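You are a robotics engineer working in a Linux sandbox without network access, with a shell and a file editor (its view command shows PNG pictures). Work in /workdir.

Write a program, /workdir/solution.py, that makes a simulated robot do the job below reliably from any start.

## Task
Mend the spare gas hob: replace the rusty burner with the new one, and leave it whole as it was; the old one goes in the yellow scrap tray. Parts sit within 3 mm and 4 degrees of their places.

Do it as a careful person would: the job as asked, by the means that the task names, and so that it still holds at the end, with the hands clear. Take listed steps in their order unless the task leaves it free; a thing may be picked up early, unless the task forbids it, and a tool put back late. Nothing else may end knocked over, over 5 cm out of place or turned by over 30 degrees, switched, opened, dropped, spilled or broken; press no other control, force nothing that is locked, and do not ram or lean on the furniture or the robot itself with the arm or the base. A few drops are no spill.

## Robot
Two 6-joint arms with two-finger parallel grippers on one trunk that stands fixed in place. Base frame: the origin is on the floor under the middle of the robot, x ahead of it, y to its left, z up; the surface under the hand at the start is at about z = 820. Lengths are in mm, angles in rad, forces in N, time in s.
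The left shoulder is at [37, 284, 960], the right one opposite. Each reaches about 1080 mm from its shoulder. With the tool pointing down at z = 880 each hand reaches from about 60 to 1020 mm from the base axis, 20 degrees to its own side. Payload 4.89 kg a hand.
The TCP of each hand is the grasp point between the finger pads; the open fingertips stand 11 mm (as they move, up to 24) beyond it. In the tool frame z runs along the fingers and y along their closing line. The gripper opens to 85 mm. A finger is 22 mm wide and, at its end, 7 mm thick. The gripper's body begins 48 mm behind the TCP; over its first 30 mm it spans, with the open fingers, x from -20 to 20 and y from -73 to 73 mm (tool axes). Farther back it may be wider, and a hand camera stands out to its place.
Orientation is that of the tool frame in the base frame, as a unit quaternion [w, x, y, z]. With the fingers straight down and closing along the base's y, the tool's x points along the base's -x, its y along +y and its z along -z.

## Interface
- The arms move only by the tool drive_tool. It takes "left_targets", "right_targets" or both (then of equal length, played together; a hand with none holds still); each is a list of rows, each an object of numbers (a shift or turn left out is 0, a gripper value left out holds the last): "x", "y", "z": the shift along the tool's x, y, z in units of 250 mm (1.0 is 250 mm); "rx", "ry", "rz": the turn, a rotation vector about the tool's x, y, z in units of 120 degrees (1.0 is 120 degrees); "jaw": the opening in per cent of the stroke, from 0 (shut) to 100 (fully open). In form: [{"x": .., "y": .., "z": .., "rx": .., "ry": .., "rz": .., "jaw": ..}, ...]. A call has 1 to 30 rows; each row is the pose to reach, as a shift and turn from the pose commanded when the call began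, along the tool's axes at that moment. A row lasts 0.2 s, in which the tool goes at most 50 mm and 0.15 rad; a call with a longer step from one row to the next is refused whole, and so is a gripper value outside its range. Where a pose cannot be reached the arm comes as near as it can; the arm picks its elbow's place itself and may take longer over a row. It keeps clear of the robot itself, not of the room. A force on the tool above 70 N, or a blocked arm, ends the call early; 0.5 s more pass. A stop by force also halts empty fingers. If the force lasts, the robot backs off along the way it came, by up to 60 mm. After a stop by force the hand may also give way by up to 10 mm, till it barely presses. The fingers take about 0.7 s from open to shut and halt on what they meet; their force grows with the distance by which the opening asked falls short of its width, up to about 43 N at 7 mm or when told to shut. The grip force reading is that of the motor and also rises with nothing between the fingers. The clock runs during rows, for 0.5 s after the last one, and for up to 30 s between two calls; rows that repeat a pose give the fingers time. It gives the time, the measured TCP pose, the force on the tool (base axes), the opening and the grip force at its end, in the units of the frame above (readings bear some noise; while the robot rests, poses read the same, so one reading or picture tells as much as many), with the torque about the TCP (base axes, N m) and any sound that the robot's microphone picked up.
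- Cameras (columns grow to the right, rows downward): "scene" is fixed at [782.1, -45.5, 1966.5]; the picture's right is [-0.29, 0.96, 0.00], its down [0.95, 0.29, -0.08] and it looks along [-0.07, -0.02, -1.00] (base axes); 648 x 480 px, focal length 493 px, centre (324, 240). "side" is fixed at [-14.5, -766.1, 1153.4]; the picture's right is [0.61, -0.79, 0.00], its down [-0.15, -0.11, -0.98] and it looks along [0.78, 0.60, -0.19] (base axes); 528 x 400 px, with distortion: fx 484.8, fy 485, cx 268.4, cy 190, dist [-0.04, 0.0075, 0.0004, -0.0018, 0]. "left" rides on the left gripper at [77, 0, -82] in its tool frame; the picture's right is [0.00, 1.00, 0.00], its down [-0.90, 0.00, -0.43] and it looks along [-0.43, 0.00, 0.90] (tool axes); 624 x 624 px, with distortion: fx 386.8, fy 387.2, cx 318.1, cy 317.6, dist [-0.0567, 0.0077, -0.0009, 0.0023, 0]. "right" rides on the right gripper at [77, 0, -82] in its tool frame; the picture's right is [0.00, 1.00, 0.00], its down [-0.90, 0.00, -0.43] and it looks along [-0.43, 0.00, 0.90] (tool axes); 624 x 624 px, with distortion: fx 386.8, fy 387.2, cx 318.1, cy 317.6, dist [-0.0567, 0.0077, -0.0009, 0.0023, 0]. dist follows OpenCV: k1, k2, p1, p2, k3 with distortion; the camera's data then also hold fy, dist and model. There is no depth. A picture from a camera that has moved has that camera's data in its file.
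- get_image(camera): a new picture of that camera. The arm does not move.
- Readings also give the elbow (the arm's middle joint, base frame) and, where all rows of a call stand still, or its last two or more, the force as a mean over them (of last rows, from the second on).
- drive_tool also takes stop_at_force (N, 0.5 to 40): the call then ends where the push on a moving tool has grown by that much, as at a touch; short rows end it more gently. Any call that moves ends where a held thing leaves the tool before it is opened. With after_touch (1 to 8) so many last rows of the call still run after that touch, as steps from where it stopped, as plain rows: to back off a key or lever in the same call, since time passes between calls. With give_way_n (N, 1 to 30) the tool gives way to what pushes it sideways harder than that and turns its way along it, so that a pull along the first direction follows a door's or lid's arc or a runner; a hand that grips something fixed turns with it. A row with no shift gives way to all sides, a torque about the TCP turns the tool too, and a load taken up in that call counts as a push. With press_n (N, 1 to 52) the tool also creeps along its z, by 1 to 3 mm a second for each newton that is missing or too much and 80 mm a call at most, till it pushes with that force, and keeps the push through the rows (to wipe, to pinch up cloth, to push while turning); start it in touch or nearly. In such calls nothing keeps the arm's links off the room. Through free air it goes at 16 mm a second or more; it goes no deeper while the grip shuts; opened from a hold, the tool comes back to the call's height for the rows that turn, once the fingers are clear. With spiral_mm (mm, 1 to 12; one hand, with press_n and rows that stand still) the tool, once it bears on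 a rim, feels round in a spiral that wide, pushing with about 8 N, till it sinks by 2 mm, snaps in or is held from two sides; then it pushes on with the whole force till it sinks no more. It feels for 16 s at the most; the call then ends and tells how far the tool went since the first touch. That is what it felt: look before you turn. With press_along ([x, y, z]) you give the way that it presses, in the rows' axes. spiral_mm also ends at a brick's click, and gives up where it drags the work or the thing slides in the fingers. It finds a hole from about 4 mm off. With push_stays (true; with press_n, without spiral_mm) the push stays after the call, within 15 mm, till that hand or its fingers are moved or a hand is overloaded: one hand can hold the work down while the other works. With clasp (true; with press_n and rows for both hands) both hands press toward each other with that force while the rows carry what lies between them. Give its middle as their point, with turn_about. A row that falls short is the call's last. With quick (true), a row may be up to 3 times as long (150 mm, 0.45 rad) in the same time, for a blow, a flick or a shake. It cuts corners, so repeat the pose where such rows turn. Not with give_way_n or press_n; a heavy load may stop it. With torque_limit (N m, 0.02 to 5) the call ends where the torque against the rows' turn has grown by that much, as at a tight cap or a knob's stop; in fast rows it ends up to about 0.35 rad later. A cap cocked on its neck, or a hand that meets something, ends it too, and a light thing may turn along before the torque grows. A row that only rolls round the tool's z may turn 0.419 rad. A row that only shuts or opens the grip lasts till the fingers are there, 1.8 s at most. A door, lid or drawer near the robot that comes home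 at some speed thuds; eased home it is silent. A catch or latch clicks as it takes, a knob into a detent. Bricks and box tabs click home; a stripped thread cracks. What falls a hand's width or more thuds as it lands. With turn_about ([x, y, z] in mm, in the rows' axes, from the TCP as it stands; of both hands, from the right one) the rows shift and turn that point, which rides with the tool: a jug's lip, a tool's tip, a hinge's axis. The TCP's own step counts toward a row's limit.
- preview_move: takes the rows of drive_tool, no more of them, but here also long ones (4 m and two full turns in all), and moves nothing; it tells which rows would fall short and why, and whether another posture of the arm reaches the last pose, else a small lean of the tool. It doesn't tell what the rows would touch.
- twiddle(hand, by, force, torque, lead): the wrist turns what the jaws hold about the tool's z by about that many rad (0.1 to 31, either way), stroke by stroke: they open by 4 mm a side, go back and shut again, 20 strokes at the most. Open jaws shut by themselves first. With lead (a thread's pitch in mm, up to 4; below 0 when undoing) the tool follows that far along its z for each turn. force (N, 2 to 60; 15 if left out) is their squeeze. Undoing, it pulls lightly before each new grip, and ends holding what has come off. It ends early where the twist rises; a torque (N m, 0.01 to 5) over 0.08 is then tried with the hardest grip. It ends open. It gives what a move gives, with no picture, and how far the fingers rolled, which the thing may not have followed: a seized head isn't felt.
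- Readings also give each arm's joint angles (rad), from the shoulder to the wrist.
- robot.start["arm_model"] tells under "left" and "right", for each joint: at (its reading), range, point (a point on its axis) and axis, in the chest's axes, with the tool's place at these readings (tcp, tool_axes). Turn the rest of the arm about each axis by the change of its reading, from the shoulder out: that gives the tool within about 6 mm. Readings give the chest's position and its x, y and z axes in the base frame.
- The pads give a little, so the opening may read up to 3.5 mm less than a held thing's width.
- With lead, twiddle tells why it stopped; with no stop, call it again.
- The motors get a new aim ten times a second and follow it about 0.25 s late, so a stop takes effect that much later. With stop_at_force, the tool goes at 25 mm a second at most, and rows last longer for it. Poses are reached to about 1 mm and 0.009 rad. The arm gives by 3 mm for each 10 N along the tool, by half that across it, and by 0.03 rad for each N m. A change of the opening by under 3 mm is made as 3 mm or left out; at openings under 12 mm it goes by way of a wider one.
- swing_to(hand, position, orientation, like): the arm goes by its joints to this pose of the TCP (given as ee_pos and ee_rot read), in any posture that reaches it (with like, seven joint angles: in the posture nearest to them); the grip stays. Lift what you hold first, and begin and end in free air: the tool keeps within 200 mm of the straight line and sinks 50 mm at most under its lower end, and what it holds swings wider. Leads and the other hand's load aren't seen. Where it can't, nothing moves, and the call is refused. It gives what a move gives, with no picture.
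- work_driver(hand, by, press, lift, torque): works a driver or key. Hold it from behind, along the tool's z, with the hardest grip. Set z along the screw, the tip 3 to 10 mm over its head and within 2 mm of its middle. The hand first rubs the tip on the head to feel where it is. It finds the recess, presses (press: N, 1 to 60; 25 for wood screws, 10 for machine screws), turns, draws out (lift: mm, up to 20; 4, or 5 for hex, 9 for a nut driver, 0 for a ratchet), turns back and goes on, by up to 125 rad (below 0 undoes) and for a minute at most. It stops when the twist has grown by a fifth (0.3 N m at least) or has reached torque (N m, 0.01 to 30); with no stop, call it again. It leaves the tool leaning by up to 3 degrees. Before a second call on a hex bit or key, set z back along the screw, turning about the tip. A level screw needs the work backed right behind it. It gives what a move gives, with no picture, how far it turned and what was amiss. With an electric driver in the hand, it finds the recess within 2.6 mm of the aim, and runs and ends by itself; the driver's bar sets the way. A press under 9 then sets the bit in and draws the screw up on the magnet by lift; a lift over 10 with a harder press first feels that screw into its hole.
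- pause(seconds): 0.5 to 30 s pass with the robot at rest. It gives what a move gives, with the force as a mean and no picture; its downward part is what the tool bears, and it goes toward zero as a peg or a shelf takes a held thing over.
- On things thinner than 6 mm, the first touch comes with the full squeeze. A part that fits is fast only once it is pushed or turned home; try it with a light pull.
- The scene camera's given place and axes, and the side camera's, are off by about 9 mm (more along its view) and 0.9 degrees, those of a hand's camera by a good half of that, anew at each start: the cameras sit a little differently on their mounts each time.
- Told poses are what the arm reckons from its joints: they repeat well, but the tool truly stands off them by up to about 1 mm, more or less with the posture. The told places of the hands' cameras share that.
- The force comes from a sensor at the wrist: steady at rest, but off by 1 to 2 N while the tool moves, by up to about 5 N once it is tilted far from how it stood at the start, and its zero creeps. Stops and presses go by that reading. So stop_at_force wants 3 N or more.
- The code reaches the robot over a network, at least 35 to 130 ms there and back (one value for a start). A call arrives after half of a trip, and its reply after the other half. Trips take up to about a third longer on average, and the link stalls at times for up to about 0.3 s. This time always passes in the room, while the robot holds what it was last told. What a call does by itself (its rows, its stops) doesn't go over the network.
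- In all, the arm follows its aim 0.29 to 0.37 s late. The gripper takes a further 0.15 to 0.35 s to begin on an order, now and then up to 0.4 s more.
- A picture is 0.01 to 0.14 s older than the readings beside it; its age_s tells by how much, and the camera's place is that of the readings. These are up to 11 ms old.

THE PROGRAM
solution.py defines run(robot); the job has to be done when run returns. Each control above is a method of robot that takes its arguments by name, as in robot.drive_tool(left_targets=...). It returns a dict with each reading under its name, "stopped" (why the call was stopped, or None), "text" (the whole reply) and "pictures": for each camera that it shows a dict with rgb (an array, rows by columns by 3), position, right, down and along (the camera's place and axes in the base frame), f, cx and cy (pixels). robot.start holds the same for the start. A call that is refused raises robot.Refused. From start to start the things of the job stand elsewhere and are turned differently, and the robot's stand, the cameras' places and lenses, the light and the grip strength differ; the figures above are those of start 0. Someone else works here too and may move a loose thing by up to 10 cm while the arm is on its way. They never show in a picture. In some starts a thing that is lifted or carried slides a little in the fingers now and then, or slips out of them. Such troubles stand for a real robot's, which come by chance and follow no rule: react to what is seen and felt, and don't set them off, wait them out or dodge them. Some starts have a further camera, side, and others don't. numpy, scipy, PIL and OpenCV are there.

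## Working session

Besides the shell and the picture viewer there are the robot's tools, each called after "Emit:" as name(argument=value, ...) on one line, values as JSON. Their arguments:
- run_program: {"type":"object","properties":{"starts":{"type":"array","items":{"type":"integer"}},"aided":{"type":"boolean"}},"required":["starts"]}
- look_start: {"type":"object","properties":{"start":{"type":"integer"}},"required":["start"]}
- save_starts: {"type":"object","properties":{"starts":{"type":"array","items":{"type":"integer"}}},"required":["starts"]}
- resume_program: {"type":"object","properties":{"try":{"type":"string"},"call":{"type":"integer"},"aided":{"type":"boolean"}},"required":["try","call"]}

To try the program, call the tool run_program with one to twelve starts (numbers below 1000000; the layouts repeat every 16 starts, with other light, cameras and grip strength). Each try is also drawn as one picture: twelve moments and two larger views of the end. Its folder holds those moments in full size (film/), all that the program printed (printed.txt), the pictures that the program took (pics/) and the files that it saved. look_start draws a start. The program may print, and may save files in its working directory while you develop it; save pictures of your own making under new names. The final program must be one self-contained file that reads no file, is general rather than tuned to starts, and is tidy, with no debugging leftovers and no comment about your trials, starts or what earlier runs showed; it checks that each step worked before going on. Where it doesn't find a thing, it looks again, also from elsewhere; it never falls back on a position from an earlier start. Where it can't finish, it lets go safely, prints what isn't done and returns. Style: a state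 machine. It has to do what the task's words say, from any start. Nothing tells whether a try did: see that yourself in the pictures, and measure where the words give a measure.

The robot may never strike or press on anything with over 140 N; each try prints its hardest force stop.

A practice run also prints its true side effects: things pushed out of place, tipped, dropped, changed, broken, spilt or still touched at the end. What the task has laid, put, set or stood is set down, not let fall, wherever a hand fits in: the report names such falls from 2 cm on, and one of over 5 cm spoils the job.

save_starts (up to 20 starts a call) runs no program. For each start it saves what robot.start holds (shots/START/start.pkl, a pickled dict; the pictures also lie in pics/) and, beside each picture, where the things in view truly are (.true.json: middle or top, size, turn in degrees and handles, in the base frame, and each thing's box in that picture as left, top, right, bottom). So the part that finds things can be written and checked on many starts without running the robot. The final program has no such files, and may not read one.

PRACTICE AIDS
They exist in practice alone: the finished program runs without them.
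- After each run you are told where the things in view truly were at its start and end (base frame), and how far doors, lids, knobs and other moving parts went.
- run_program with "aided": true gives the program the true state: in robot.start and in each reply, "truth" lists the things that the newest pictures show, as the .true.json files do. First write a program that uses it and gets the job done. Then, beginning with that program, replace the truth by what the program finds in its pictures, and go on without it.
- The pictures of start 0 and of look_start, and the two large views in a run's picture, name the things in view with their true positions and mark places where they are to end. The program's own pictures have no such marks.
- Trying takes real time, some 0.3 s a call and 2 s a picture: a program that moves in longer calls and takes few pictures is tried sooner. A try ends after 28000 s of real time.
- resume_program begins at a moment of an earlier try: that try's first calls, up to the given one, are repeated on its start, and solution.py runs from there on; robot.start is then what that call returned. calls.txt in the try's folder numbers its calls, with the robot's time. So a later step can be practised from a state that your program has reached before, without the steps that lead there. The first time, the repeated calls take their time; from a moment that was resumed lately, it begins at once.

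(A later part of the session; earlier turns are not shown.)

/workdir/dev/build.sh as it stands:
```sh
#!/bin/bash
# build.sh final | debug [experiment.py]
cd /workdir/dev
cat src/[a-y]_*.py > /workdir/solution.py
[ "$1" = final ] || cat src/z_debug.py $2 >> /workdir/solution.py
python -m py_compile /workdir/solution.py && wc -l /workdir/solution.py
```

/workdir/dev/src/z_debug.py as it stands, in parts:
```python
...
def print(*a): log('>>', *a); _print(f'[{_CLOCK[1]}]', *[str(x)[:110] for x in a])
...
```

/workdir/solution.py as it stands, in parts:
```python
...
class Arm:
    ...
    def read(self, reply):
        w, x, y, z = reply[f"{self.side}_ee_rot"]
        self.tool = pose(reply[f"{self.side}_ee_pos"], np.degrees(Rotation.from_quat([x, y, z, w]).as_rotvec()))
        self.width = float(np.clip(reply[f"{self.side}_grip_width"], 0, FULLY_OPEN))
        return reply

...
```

```bash
cd /workdir/dev; cat src/d_job.py
```

```text
# ----------------------------------------------------------------- the state machine

class State(Enum):
    SURVEY = auto()
    CHOOSE = auto()
    APPROACH = auto()
    GRASP = auto()
    CARRY = auto()
    SET_DOWN = auto()
    CHECK = auto()
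    RECOVER = auto()
    INSPECT = auto()
    GIVE_UP = auto()
    END = auto()


class Place(Enum):
    ASIDE = "out of the way"
    TRAY = "in the scrap tray"
    SEAT = "in its place on the hob"


class Impasse(Exception):
    """The job can't be finished."""


ANY_LEAN = (0, 15, 32, 50, 70, 90, 107, 130, 155, 180)
SMALL_LEAN = (0, 8, 16, 25, 35, 48)


class Job:
    MOST_MOVES, MOST_MISHAPS_IN_A_ROW = 36, 9

    def __init__(self, robot):
        self.robot, self.world = robot, World()
        self.left, self.right = Arm(robot, "left"), Arm(robot, "right")
        self.scene = Camera("scene")
        self.stack = [self.world.new, self.world.bowl, self.world.cap, self.world.support]
        self.arm = self.right
        self.part = self.place = self.plan = None
        self.held = None        # the part's pose in the tool's frame while it is in the hand
        self.origin = None      # the place and the pose from which it was taken
        self.shunned = []       # grasps that have been tried since the last move that went well
        self.doubted = []       # poses of the part that the last look before a grasp didn't bear out
        self.moves, self.mishaps, self.loose_holds = Counter(), 0, 0

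    def run(self):
        state = State.SURVEY
        while state is not State.END:
            try:
                state = getattr(self, state.name.lower())()
            except Mishap as mishap:
                print(f"{state.name.lower()}: {mishap}")
                self.mishaps += 1
                state = State.RECOVER if self.mishaps <= self.MOST_MISHAPS_IN_A_ROW else State.GIVE_UP
            except Impasse as impasse:
                print(f"{state.name.lower()}: {impasse}")
                state = State.GIVE_UP

    # ---- moving and looking

    def travel(self, arm, goal, jaw=FULLY_OPEN):
        """Bring an empty hand to a pose, over whatever is between; the other arm makes room."""
        if arm is not self.arm:
            self.travel(self.arm, self.arm.home)
            self.arm = arm
        if max(difference(arm.tool, goal)) < 2 and abs(arm.width - jaw) < 2:
            return
        path = route(self.world, arm, arm.tool, goal, arm.width)
        if path is None and goal is not arm.home:
            self.travel(arm, arm.home)
            path = route(self.world, arm, arm.tool, goal, arm.width)
        if path is None:
            raise Mishap(f"the {arm.side} arm has no free way")
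        if difference(arm.tool, path[0])[0] > 10:
            arm.move(path[0], 150)
        steep = difference(path[-1], goal)[0] > 6
        arm.follow(path if steep else [*path[:-1], goal], 200, jaw)
        if steep:
            arm.move(goal, 100)

    def handier(self, target):
        """The arm that gets at this point more easily."""
        def effort(arm):
            return norm(target[:2] - arm.base[:2]) - 60 * (arm is self.arm)
        return min(self.left, self.right, key=effort)

    def look(self, arm, target, distance=230, wishes=((-45, 0), (45, 15))):
        """Pictures of a point from several sides; a wish is the (roll, lean) of the hand."""
        views, roll_now = [], arm.posture(arm.tool[None])[0][0, 3]
        for roll, lean in wishes[::1 if roll_now < 0 else -1]:
            tool = look_pose(self.world, arm, target, roll, lean, distance)
            if tool is not None:
                self.travel(arm, tool)
                views.append(arm.picture())
        return views

    def overview(self):
        """The scene camera's picture, with both arms out of its way."""
        for arm in (self.arm, self.left, self.right):
            self.travel(arm, arm.home)
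        return View(self.scene, self.robot.get_image(camera="scene")["pictures"]["scene"])

    def leans(self, body):
        if body not in self.world.parts:
            return (0,)
        return SMALL_LEAN if body.shape.radius > 100 else ANY_LEAN

    def track(self, body, views):
        """Update the place of the hob or the tray from pictures that show some of it. Gives whether they do."""
        world = self.world
        if sum(len(world.edges_in_sight(body, body.pose, view)) for view in views) < 25:
            return False
        where = refine(world, body, body.pose, views, FLAT / (8, 8, 1, 1, 1, 40), reaches=(10, 7, 5, 3, 2, 2))
        fit = Fit(agreement(world, body, where, views), where)
        if fit.score < FOUND:
            other = sweep(world, body, views, position(body.pose), 110)
            fit = other if other.score > SURE else fit
        if fit.score < FAIR:
            return False
        if body is world.hob:
            world.move_hob(fit.pose)
            world.move_hob(refine(world, body, body.pose, views, FLAT / (20, 20, 1, 1, 1, 60),
                                  riders=world.seated([self.part]), reaches=(2.5, 2, 2, 2)))
        else:
            body.pose = fit.pose
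        return True

    def hints(self, body):
        """Guesses at where a thing is that isn't where it should be, from ever wider searches."""
        world = self.world
        if body.pose is not None:
            centre = position(body.pose)
            views = self.look(self.handier(centre), centre, 340)
            if views:
                yield sweep(world, body, views, centre, 125, self.leans(body))
        yield sweep(world, body, [self.overview()], (800, -100), (250, 750), self.leans(body)[:1])
        targets = grid([700, 850], np.arange(-700, 501, 200), [world.table + 40])
        for target in sorted(targets, key=lambda t: norm(t - position(self.arm.tool if body.pose is None else body.pose))):
            views = self.look(self.handier(target), target, 360)
            if views:
                yield sweep(world, body, views, target, 120, self.leans(body))

    def examine(self, body, guess, views):
        """The best fit near a guess, in close pictures."""
        world = self.world
        if not views:
            return Fit(0, guess)
        if body not in world.parts:
            return best_fit(world, body, guess[None], views, FLAT, 6)
        self.track(world.hob, views)
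        fit = best_fit(world, body, guess[None], views, FREE, 2.5)
        if fit.score < SURE or difference(fit.pose, guess)[1] > 5 or tilt(fit.pose) > 5:
            fit = max(fit, sweep(world, body, views, position(guess), 24, self.leans(body)))
        return fit

    def locate(self, body, views=None):
        """Find a thing exactly: first where it is believed to be, then wherever it may have got to."""
        fit = Fit(0, body.pose)
        if body.pose is not None:
            centre = position(body.pose)
            views = views or self.look(self.handier(centre), centre)
            fit = self.examine(body, body.pose, views)
        for count, hint in enumerate(self.hints(body) if fit.score < SURE else ()):
            if hint.score > HINT:
                body.pose, centre = hint.pose, position(hint.pose)
                closer = self.look(self.handier(centre), centre, 230, ((-25, 20), (65, 0)))
                other = self.examine(body, hint.pose, closer)
                fit, views = (other, closer) if other > fit else (fit, views)
                body.pose = fit.pose
            if fit.score > FOUND or count >= 3 and fit.score > FAIR:
                break
        if fit.score < FAIR:
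            raise Impasse(f"the {body.name} is nowhere to be seen")
        body.pose = fit.pose
        if body in self.world.parts and not 25 < tilt(body.pose) < 155:
            self.level(body, fit.score, views)

    def level(self, part, score, views):
        """Pictures tell a slight tilt poorly: a part lies flat on what is under it, unless they speak against that."""
        world = self.world
        axis = part.pose[:3, 2] * np.sign(part.pose[2, 2])
        slope = math.degrees(math.acos(min(axis[2], 1)))
        flat = nudged(part.pose, np.concatenate([0 * X, slope * unit(np.cross(axis, Z))]))
        central = norm(position(inv(world.top) @ flat)[:2]) < 10
        rest = world.seat(part) if central else Relief(world, [part]).rest(part.shape, flat[None], 3000)[0]
        rise = position(rest)[2] - position(flat)[2]
        if abs(rise) < 5:
            fit = best_of(world, part, [shifted(Z, rise) @ flat], views, FLAT)
            if slope < 3.2 and abs(rise) < 2.5 or fit.score > score - (0.01 if central else 0.06):
                part.pose = fit.pose

    def watch_load(self):
        """See how the part now sits in the fingers."""
        arm, part, plan, world = self.arm, self.part, self.plan, self.world
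        view = arm.picture()
        if arm.width < max(plan.grip.width - 12, 0.9):
            raise Mishap(f"the {part.name} has slipped from its hold")
        part.pose = arm.tool @ self.held
        pinch = arm.tool @ shifted(Z, fingertip(plan.grip.width) - min(plan.depth, 8))
        part.pose = held_fit(world, part, view, pinch, HELD_AT_EDGE if plan.grip.radius else HELD_ACROSS).pose
        self.held = inv(arm.tool) @ part.pose
        return view

    # ---- deciding

    def is_scrapped(self):
        world = self.world
        if world.old.pose is None or world.tray.pose is None:
            return False
        skin = apply(inv(world.tray.pose) @ world.old.pose, world.old.shape.skin)
        return (np.abs(skin[:, :2]) < world.tray.shape.half[:2]).all() and skin[:, 2].min() < -6

    def is_aside(self, part):
        world = self.world
        off_tray = world.tray.distance(apply(part.pose, part.shape.skin[:500])).min() > 5
        steady = tilt(part.pose) < 6 or part is world.cap
        return off_tray and steady and norm(position(inv(world.top) @ part.pose)[:2]) > part.shape.keep_out

    def is_fitted(self, part):
        """Whether a part is in its place; after several tries at it, a near miss will do."""
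        return self.world.is_seated(part, 1 if self.moves[part, Place.SEAT] < 3 else 1.3)

    def next_task(self):
        """The hob is stripped from the top down to the first part that is amiss, and built up from there."""
        amiss = [index for index, part in enumerate(self.stack) if not self.is_fitted(part)]
        for part in reversed(self.stack[amiss[0] + 1:] if amiss else []):
            if not self.is_aside(part):
                return part, Place.ASIDE
        if not self.is_scrapped():
            return self.world.old, Place.TRAY
        return (self.stack[amiss[0]], Place.SEAT) if amiss else (None, None)

    def spots(self, part, place):
        """Upright poses (pose, cost) in which the part would be at that place."""
        world = self.world
        if place is Place.SEAT:
            return [(world.seat(part), 0)]
        if place is Place.TRAY:
            floor = position(world.tray.pose) + (4 - world.tray.shape.half[2] + part.shape.half[2]) * Z
            return [(pose(floor), 0)]
        tray, new, own = (position(inv(world.top) @ body.pose)[:2] for body in (world.tray, world.new, part))
        corner = np.array([-94, -94 * np.sign(tray[1])])
        if not world.is_seated(world.new, 3) and norm(new - corner) < 138:
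            corner *= (1, -1)
        wishes = {world.support: (-138, tray[1] + 200 * np.sign(tray[1])), world.bowl: corner, world.cap: corner * (1, -1)}
        return free_spots(world, part, wishes.get(part, own))

    def best_plan(self, part, place, leans=(0,)):
        goals = []
        for (spot, cost), lean in itertools.product(self.spots(part, place), leans):
            rise = -apply(turned(X, lean), part.shape.skin)[:, 2].min() - part.shape.half[2] if lean else 0
            goals.append((shifted(Z, rise) @ spot, lean, cost + abs(lean) / 4))
        for _ in range(4 if goals else 0):
            plans = filter(None, [plan_move(self.world, arm, part, goals, self.shunned) for arm in (self.right, self.left)])
            plan = min(plans, key=lambda plan: plan.cost + 1.5 * (plan.arm is not self.arm), default=None)
            if plan is None:
                break
            arm, grasp = plan.arm, part.pose @ plan.grasp
            self.shunned.append(grasp)
            way_in = route(self.world, arm, arm.home, grasp @ BACK, plan.opening)
            way_on = route(self.world, arm, grasp, plan.goal @ plan.grasp, plan.grip.width, part, inv(plan.grasp))
            if way_in is not None and way_on is not None:
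                return plan
        return None

    # ---- the states

    def survey(self):
        """Find everything, and learn how the cameras sit by looking at the whole hob."""
        world = self.world
        view = self.overview()
        if world.hob.pose is None:
            fit = sweep(world, world.hob, [view], (850, 0), (300, 550))
            world.hob.pose = fit.pose
            if fit.score < HINT:
                world.hob.pose = None
                self.locate(world.hob)
            for part in (world.old, world.bowl, world.cap, world.support):
                part.pose = world.seat(part)
        balance(world, self.scene, [view])
        seen_at = best_fit(world, world.hob, world.hob.pose[None], [view], FLAT, 10).pose
        for body, least in ((world.leaflet, HINT), (world.tray, FOUND), (world.new, FOUND), (world.block, FAIR)):
            fit = sweep(world, body, [view], position(seen_at), (230, 800))
            body.pose = fit.pose if fit.score > least else None

        wishes = ((-75, 0), (-35, 25), (0, 0), (35, 35), (75, 10))
        for arm in (self.right, self.left):
            views = self.look(arm, position(world.top), 290, wishes)
            if len(views) < 3:
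                raise Impasse(f"the {arm.side} hand can't get a look at the hob")
            if not learn_camera(world, arm.camera, views, find_hob=arm is self.right):
                raise Mishap("the pictures of the hob don't agree")
            if arm is self.right:
                correction = world.hob.pose @ inv(seen_at)
                self.scene.mount = inv(view.told) @ correction @ view.pose
                for body in world.others([world.hob] + world.seated()):
                    body.pose = correction @ body.pose
                found = sweep(world, world.support, views, position(world.top), 0)
                world.support.seat_turn = heading(inv(world.top) @ found.pose)
                world.support.pose = world.seat(world.support)
        self.locate(world.new)
        if world.tray.pose is None:
            self.locate(world.tray)
        return State.CHOOSE

    def choose(self):
        world = self.world
        self.part, self.place = part, place = self.next_task()
        if part is None:
            return State.INSPECT
        if sum(self.moves.values()) >= self.MOST_MOVES:
            raise Impasse("too many moves have been made")
        if place is Place.TRAY:
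            self.locate(world.tray)
        if part is world.new and not self.moves[part, place]:
            self.locate(part)
        self.plan = self.best_plan(part, place)
        if self.plan is None:
            askew = [lean for lean in (-105, -70, -55, -30, 0, 30, 55, 70, 105) if abs(lean) < max(tilt(part.pose) - 45, 1)]
            self.plan = self.best_plan(part, place, ANY_LEAN + tuple(-a for a in ANY_LEAN)) if place is Place.TRAY else None
            if self.plan is None:
                self.place, self.plan = Place.ASIDE, self.best_plan(part, Place.ASIDE, askew)
        if self.plan is None:
            raise Mishap(f"no way is seen to take the {part.name}")
        return State.APPROACH

    def approach(self):
        """Hover over the part and see that it still lies as it did. A poor picture yields to a second good look."""
        world, part, plan = self.world, self.part, self.plan
        self.travel(plan.arm, part.pose @ plan.grasp @ BACK, plan.opening)
        view = self.arm.picture()
        self.track(world.hob, [view])
        fit = best_fit(world, part, part.pose[None], [view], FLAT if tilt(part.pose) < 1 else NEAR, 3)
        if fit.score > FAIR and difference(fit.pose, part.pose)[0] < 6:
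            part.pose = fit.pose
        elif fit.score > SURE or not any(difference(part.pose, where)[0] < 3 for where in self.doubted):
            self.doubted.append(part.pose)
            raise Mishap(f"the {part.name} isn't seen where it was")
        return State.GRASP

    def grasp(self):
        arm, part, plan = self.arm, self.part, self.plan
        target = part.pose @ plan.grasp
        arm.align(target @ shifted(Z, -22))
        if arm.feel([target], 6, 20) and difference(arm.tool, target)[0] > 2.5:
            raise Mishap(f"the fingers met something on their way to the {part.name}")
        for back in (0, 1.2, 2.4):
            arm.align(target @ shifted(Z, -back))
            arm.set_jaw(0)
            if arm.width < plan.grip.width + 2:
                break
            arm.set_jaw(plan.opening)
        if not max(plan.grip.width - 3.6, 1.2) < arm.width < plan.grip.width + 2:
            raise Mishap(f"the fingers closed to {arm.width:.0f} mm on the {part.name}")
        if arm.width < plan.grip.firm and self.loose_holds < 2:
            self.loose_holds += 1
            self.back_off()
            part.pose = part.pose @ turned(Z, part.shape.sides[1] / 2)
            return State.CHECK
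        self.loose_holds = 0
        self.held = pose(position(inv(arm.tool) @ target) * (1, 0, 1)) @ inv(plan.grasp)
        self.origin = Place.SEAT if self.world.is_seated(part, 3) else Place.ASIDE, part.pose
        self.moves[part, self.place] += 1
        return State.CARRY

    def release_pose(self):
        """Where the tool has to be for the part to be at its goal. A part that hangs far askew is left to level itself."""
        plan = self.plan
        tool = plan.goal @ inv(self.held)
        if difference(tool, plan.goal @ plan.grasp)[1] < 16 and np.isfinite(self.arm.strain(tool[None]))[0]:
            return tool
        if self.place is Place.SEAT:
            spots = self.spots(self.part, Place.ASIDE)
            if spots:
                self.place, plan.goal = Place.ASIDE, placed(plan.goal, position(spots[0][0]))
        return plan.goal @ plan.grasp

    def carry(self):
        """Carry the part low and in short legs, with a look at it after each. After a touch, back off and go higher."""
        arm, part = self.arm, self.part
        extra = 0
        for leg in range(20):
            path = route(self.world, arm, arm.tool, self.release_pose(), arm.width, part, self.held)
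            if path is None:
                raise Mishap(f"there is no free way for the {part.name}")
            path, last = shifted(Z, extra) @ (path if len(path) < 18 else path[:13]), len(path) < 18
            if difference(arm.tool, path[0])[0] > 3 and arm.feel(path[:1], 14, 25):
                raise Mishap(f"the {part.name} is caught")
            extra = 12 if leg and arm.feel(path, 5, 25) else 0
            if extra:
                arm.move(shifted(unit(position(path[0]) - position(arm.tool)), 6) @ arm.tool, 25)
            elif leg and last:
                return State.SET_DOWN
            self.watch_load()
        raise Mishap(f"the {part.name} doesn't get to its goal")

    def set_down(self):
        """Line the part up by sight, lower it till it touches, and let go.

        If the tray has gone, the part is taken back, so that the hand is free to look for it.
        """
        arm, part, plan, world = self.arm, self.part, self.plan, self.world
        base = world.tray if self.place is Place.TRAY else world.hob
        shifts = [0 * X] * 2 + [1.4 * turned(Z, angle)[:3, 0] for angle in (0, 180, 90, 270, 45, 225, 135, 315)] + [0 * X]
        start = position(arm.tool)[2]
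        for attempt, shift in enumerate(shifts):
            if attempt < 2:
                view, before = self.watch_load(), base.pose
                if not self.track(base, [view]) and base is world.tray and self.moves[part, Place.TRAY] < 3:
                    print("set_down: the scrap tray isn't seen where it was")
                    self.place, plan.goal = self.origin
                    return State.CARRY
                if self.place is not Place.ASIDE:
                    plan.goal = base.pose @ inv(before) @ plan.goal
            target = pose(shift) @ self.release_pose()
            if norm(position(target)[:2] - position(arm.tool)[:2]) > 12:
                return State.CARRY
            arm.align(placed(target, np.append(position(target)[:2], position(arm.tool)[2])))
            arm.feel([shifted(Z, -12) @ target], 7 if self.place is Place.SEAT else 4, 10)
            if self.place is not Place.SEAT or position(arm.tool)[2] - position(target)[2] < 2.3 or attempt == len(shifts) - 1:
                break
            arm.move(shifted(Z, start - position(arm.tool)[2] if attempt == 0 else 4) @ arm.tool, 40)
        self.let_go()
        return State.CHECK

    def let_go(self):
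        self.part.pose, self.held = self.arm.tool @ self.held, None
        self.back_off()

    def back_off(self):
        self.arm.set_jaw(self.plan.opening)
        self.arm.move(self.arm.tool @ BACK, 60)

    def check(self):
        """See where the part has really come to lie."""
        views = self.look(self.arm, position(self.part.pose))
        if self.place is Place.TRAY:
            self.locate(self.world.tray, views)
        self.locate(self.part, views)
        self.mishaps, self.shunned, self.doubted = 0, [], []
        return State.CHOOSE

    def lay_down(self):
        """Empty the hand: lower what it still holds till that touches, or note where it fell."""
        arm, world, part = self.arm, self.world, self.part
        arm.wait(1.5)
        if arm.width > 0.9:
            arm.feel([placed(arm.tool, np.append(position(arm.tool)[:2], world.table + 10))], 4, 15)
            self.let_go()
        else:
            part.pose = Relief(world, [part]).rest(part.shape, (arm.tool @ self.held)[None], 1000)[0]
            self.held = None

    def recover(self):
        """Get the hand free, then look again at the part and at those that it may have struck."""
        world, part = self.world, self.part
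        if part is None:
            return State.SURVEY if not self.moves else State.CHOOSE
        was_carried = self.held is not None
        if was_carried:
            self.lay_down()
        arm = self.arm
        if world.clearance(arm.tool, arm.width) < 40:
            if not was_carried and self.plan:
                arm.set_jaw(self.plan.opening)
            arm.drive(arm.pace([arm.tool @ shifted(Z, -40)], 60))
        last_seen = position(part.pose)
        self.locate(part)
        if was_carried:
            for other in world.parts + [world.tray]:
                reach = part.shape.radius + other.shape.radius + 10
                near = min(norm(position(other.pose) - spot) for spot in (last_seen, position(part.pose))) < reach
                covered = other in (world.old, world.new) and world.is_seated(other)
                if other is not part and near and not covered:
                    self.locate(other)
        return State.CHOOSE

    def inspect(self):
        """A last look at the hob and the tray."""
        world = self.world
        views = self.look(self.right, position(world.top), 230, ((-60, 20), (10, 0), (60, 20)))
        for self.part in (world.support, world.bowl, world.cap):
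            self.locate(self.part, views)
        views = self.look(self.handier(position(world.tray.pose)), position(world.tray.pose))
        for self.part in (world.tray, world.old):
            self.locate(self.part, views)
        self.part = None
        if self.next_task()[0] is not None:
            return State.CHOOSE
        self.travel(self.arm, self.arm.home)
        print("The hob is whole again with the new burner, and the rusty one is in the scrap tray.")
        return State.END

    def give_up(self):
        try:
            if self.held is not None:
                self.lay_down()
            self.travel(self.arm, self.arm.home)
        except Mishap as mishap:
            print(f"giving up: {mishap}")
        if not self.is_scrapped():
            print(f"Not done: the rusty burner isn't {Place.TRAY.value}.")
        for part in self.stack:
            if not self.is_fitted(part):
                print(f"Not done: the {part.name} isn't {Place.SEAT.value}.")
        return State.END


def run(robot):
    Job(robot).run()
```

```bash
cd /workdir/dev; cp -r src src_before_tidy; ./build.sh final; awk 'length > 120 {print FILENAME": "FNR": "length": "$0}' src/[a-d]_*.py; python - <<'E'
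import ast,re
src=open('/workdir/solution.py').read()
t=ast.parse(src)
names=set()
for n in ast.walk(t):
    if isinstance(n,(ast.FunctionDef,ast.ClassDef)): names.add(n.name)
    if isinstance(n,ast.Name) and isinstance(n.ctx,ast.Store): names.add(n.id)
    if isinstance(n,ast.Attribute) and isinstance(n.ctx,ast.Store): names.add(n.attr)
    if isinstance(n,(ast.Import,ast.ImportFrom)):
        for a in n.names: names.add(a.asname or a.name)
    if isinstance(n,ast.arg): names.add(n.arg)
print('used once:',[n for n in sorted(names) if len(re.findall(r'\b'+re.escape(n)+r'\b',src))<2])
print('no doc:',[ (n.name, n.end_lineno-n.lineno+1) for n in ast.walk(t) if isinstance(n,(ast.FunctionDef,ast.ClassDef)) and not ast.get_docstring(n) and n.end_lineno-n.lineno>5])
E
cat sub.py; cat src/z_debug.py
```

```text
1639 /workdir/solution.py
src/a_geometry.py: 162: 121:     return lines(*[(a * half_x, b * half_y, height) for a, b in ((1, 1), (-1, 1), (-1, -1), (1, -1), (1, 1))], **spacing)
src/a_geometry.py: 224: 127:             for found, kept, points, count in ((edges, rows, rows[:, 0], 72), (patches, self.skin[:120], self.skin[:120], 24)):
src/a_geometry.py: 248: 122:     profile = [(33, -12), (65, -12), (67.6, 0), (86, 0), (86, 13), (82.2, 13), (82.2, 3), (65.3, 3), (62.6, -9), (33, -9)]
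src/a_geometry.py: 322: 121:     balls = [(0, 0, -112, 46), (0, 0, -150, 48), (0, 0, -195, 52), (0, 0, -245, 68), (0, 32, -95, 32), (0, -32, -95, 32),
src/b_vision.py: 239: 125:         """Signed distance from the things, the worktop and the wall behind the hob, which counts as `leeway` farther off."""
src/b_vision.py: 410: 124:         guesses += list(climb(lambda poses, blur: view.edge_match((inv(view.pose) @ poses).astype(np.float32), edges, blur),
src/b_vision.py: 423: 144:     ways = [(lean, way) for lean in leans for way in np.linspace(0, 360, 1 + round(360 * math.sin(math.radians(lean)) / swing), endpoint=False)]
src/b_vision.py: 452: 122:         return [inv(view.told @ pose(x[..., :3], x[..., 3:6])) @ nudged(guess, x[..., 6:]) @ link for view, link in pairs]
src/c_arm.py: 228: 126:     own_costs = np.array([grip.cost + 10 * (1 - depth / grip.depths[0]) + (spare < 17) for grip, _, depth, spare, _ in kinds])
src/c_arm.py: 266: 128:         costs[end][kind, index] += hand_penalty(world, part, stations[end][index], tools[end][kind, index], grip.width, opening)
src/d_job.py: 141: 123:         for target in sorted(targets, key=lambda t: norm(t - position(self.arm.tool if body.pose is None else body.pose))):
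src/d_job.py: 248: 123:         wishes = {world.support: (-138, tray[1] + 200 * np.sign(tray[1])), world.bowl: corner, world.cap: corner * (1, -1)}
src/d_job.py: 257: 124:             plans = filter(None, [plan_move(self.world, arm, part, goals, self.shunned) for arm in (self.right, self.left)])
src/d_job.py: 322: 124:             askew = [lean for lean in (-105, -70, -55, -30, 0, 30, 55, 70, 105) if abs(lean) < max(tilt(part.pose) - 45, 1)]
src/d_job.py: 323: 124:             self.plan = self.best_plan(part, place, ANY_LEAN + tuple(-a for a in ANY_LEAN)) if place is Place.TRAY else None
src/d_job.py: 370: 123:         """Where the tool has to be for the part to be at its goal. A part that hangs far askew is left to level itself."""
src/d_job.py: 407: 122:         shifts = [0 * X] * 2 + [1.4 * turned(Z, angle)[:3, 0] for angle in (0, 180, 90, 270, 45, 225, 135, 315)] + [0 * X]
src/d_job.py: 423: 127:             if self.place is not Place.SEAT or position(arm.tool)[2] - position(target)[2] < 2.3 or attempt == len(shifts) - 1:
used once: ['choose', 'give_up', 'inspect', 'recover', 'survey']
no doc: [('box', 7), ('burner_shape', 7), ('support_shape', 15), ('hob_shape', 7), ('Body', 11), ('State', 12), ('Job', 477), ('__init__', 9), ('__init__', 15), ('__init__', 12), ('__init__', 7), ('rough_cost', 8), ('__init__', 12), ('run', 12), ('best_plan', 17), ('choose', 20), ('grasp', 24), ('give_up', 13)]
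def sub(f,a,b):
    f='/workdir/dev/src/'+{'a':'a_geometry.py','b':'b_vision.py','c':'c_arm.py','d':'d_job.py','z':'z_debug.py'}[f]
    s=open(f).read(); assert s.count(a)==1,(a,s.count(a)); open(f,'w').write(s.replace(a,b))


# ======== DEBUG (never in the final file)
import time as _time, pickle as _pickle, traceback as _tb, os as _os
np.set_printoptions(precision=1, suppress=True, linewidth=200)
_LOG = []; _TRUTH = {}; _DUMP = []; _T0 = _time.process_time(); _CLOCK = [0, 0]
_print = print
def log(*a): _LOG.append(f'[{_CLOCK[1]}|{_CLOCK[0]:.0f}s|{_time.process_time() - _T0:.0f}] ' + ' '.join(str(x) for x in a))
def print(*a): log('>>', *a); _print(f'[{_CLOCK[1]}]', *[str(x)[:110] for x in a])
class _Spy:
    def __init__(s, r): s.r = r; s.start = r.start; s.Refused = r.Refused; s.note(r.start)
    def note(s, o):
        for t in o.get('truth') or []:
            if 'centre' in t: _TRUTH[t['name'].replace('gas hob leaflet', 'leaflet').replace('spare gas', 'gas')] = dict(t, call=_CLOCK[1])
        _CLOCK[0] = o.get('clock', _CLOCK[0]); return o
    def __getattr__(s, k):
        def f(**kw):
            _CLOCK[1] += 1
            return s.note(getattr(s.r, k)(**kw))
        return f
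def _vs(body):
    if body.pose is None: return f'{body.name}: None'
    t = _TRUTH.get(body.name); s = f'{body.name[:9]} {position(body.pose)} tilt {tilt(body.pose):.1f} hd {heading(body.pose):.1f}'
    if t and t['call'] > _CLOCK[1] - 12:
        c = np.array(t['centre'], float)
        s += f" | err {position(body.pose) - c} ttilt {t.get('tilt')} tyaw {t.get('yaw', -90) + 90}"
    return s
def _wrap(cls, name, after):
    old = getattr(cls, name)
    def new(self, *a, **k):
        r = old(self, *a, **k); after(self, r, *a, **k); return r
    setattr(cls, name, new)
_oldinit = View.__init__
def _vinit(self, camera, picture, tool=None, width=None):
    _oldinit(self, camera, picture, tool, width); self.call = _CLOCK[1]
    _DUMP.append(dict(call=_CLOCK[1], cam=camera.name, tool=tool, width=width, mount=camera.mount, cast=camera.cast,
                      poses={b.name: b.pose for b in _JOB[0].world.bodies}, truth={k: v for k, v in _TRUTH.items() if v['call'] == _CLOCK[1]}))
View.__init__ = _vinit
_JOB = []
_bf = best_fit
def best_fit(world, body, seeds, views, freedom, blur):
    f = _bf(world, body, seeds, views, freedom, blur)
    log(f'     fit {body.name[:9]} n{len(seeds)} v{[v.call for v in views]} {f.score:.2f}', position(f.pose), f'tilt {tilt(f.pose):.1f}'); return f
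_wrap(Job, 'locate', lambda s, r, b, *a, **k: log('  located', _vs(b)))
_wrap(Job, 'track', lambda s, r, b, v: log('    track', _vs(b), f'{agreement(s.world, b, b.pose, v):.2f}'))
_wrap(Job, 'watch_load', lambda s, r: log('  load', _vs(s.part), 'slid', position(s.held @ s.plan.grasp), rotation_vector(s.held @ s.plan.grasp), 'w', s.arm.width, f'{agreement(s.world, s.part, s.part.pose, [r]):.2f}'))
_wrap(Arm, 'feel', lambda s, r, t, *a: log('  feel', r, position(s.tool) - position(t[-1])))
def _chosen(s, r):
    if r is State.APPROACH:
        p = s.plan; a = p.arm.posture(np.array([s.part.pose @ p.grasp, p.goal @ p.grasp]))[0]
        log(f'TASK {s.part.name} -> {s.place.name} {p.arm.side} cost {p.cost:.1f} depth {p.depth} open {p.opening} goal', position(inv(s.world.top) @ p.goal), f'tilt {tilt(p.goal):.0f} hd {heading(p.goal):.0f}', a[0].round(), a[1].round())
_wrap(Job, 'choose', _chosen)
_wrap(Job, 'approach', lambda s, r: log('  hover', _vs(s.part)))
_wrap(Job, 'grasp', lambda s, r: log('  grasped w', s.arm.width, None if s.held is None else position(s.held @ s.plan.grasp)))
def _surveyed(s, r):
    for a in (s.right, s.left): log('mount', a.side, position(a.camera.mount), rotation_vector(a.camera.mount).round(2).tolist(), a.camera.cast.round(2).tolist())
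    for b in s.world.bodies[:4]: log('   ', _vs(b))
    log('seat_turn', s.world.support.seat_turn)
_wrap(Job, 'survey', _surveyed)
def run(robot):
    job = Job(_Spy(robot)); _JOB.append(job)
    try:
        if 'EXPERIMENT' in globals(): EXPERIMENT(job)
        else: job.run()
    except Exception: log(_tb.format_exc()); _print(_tb.format_exc()[-900:])
    _print(f'moves {sum(job.moves.values())} cpu {_time.process_time() - _T0:.0f}')
    open('log.txt', 'w').write('\n'.join(_LOG) + '\n'); _pickle.dump(_DUMP, open('dump.pkl', 'wb'))
```

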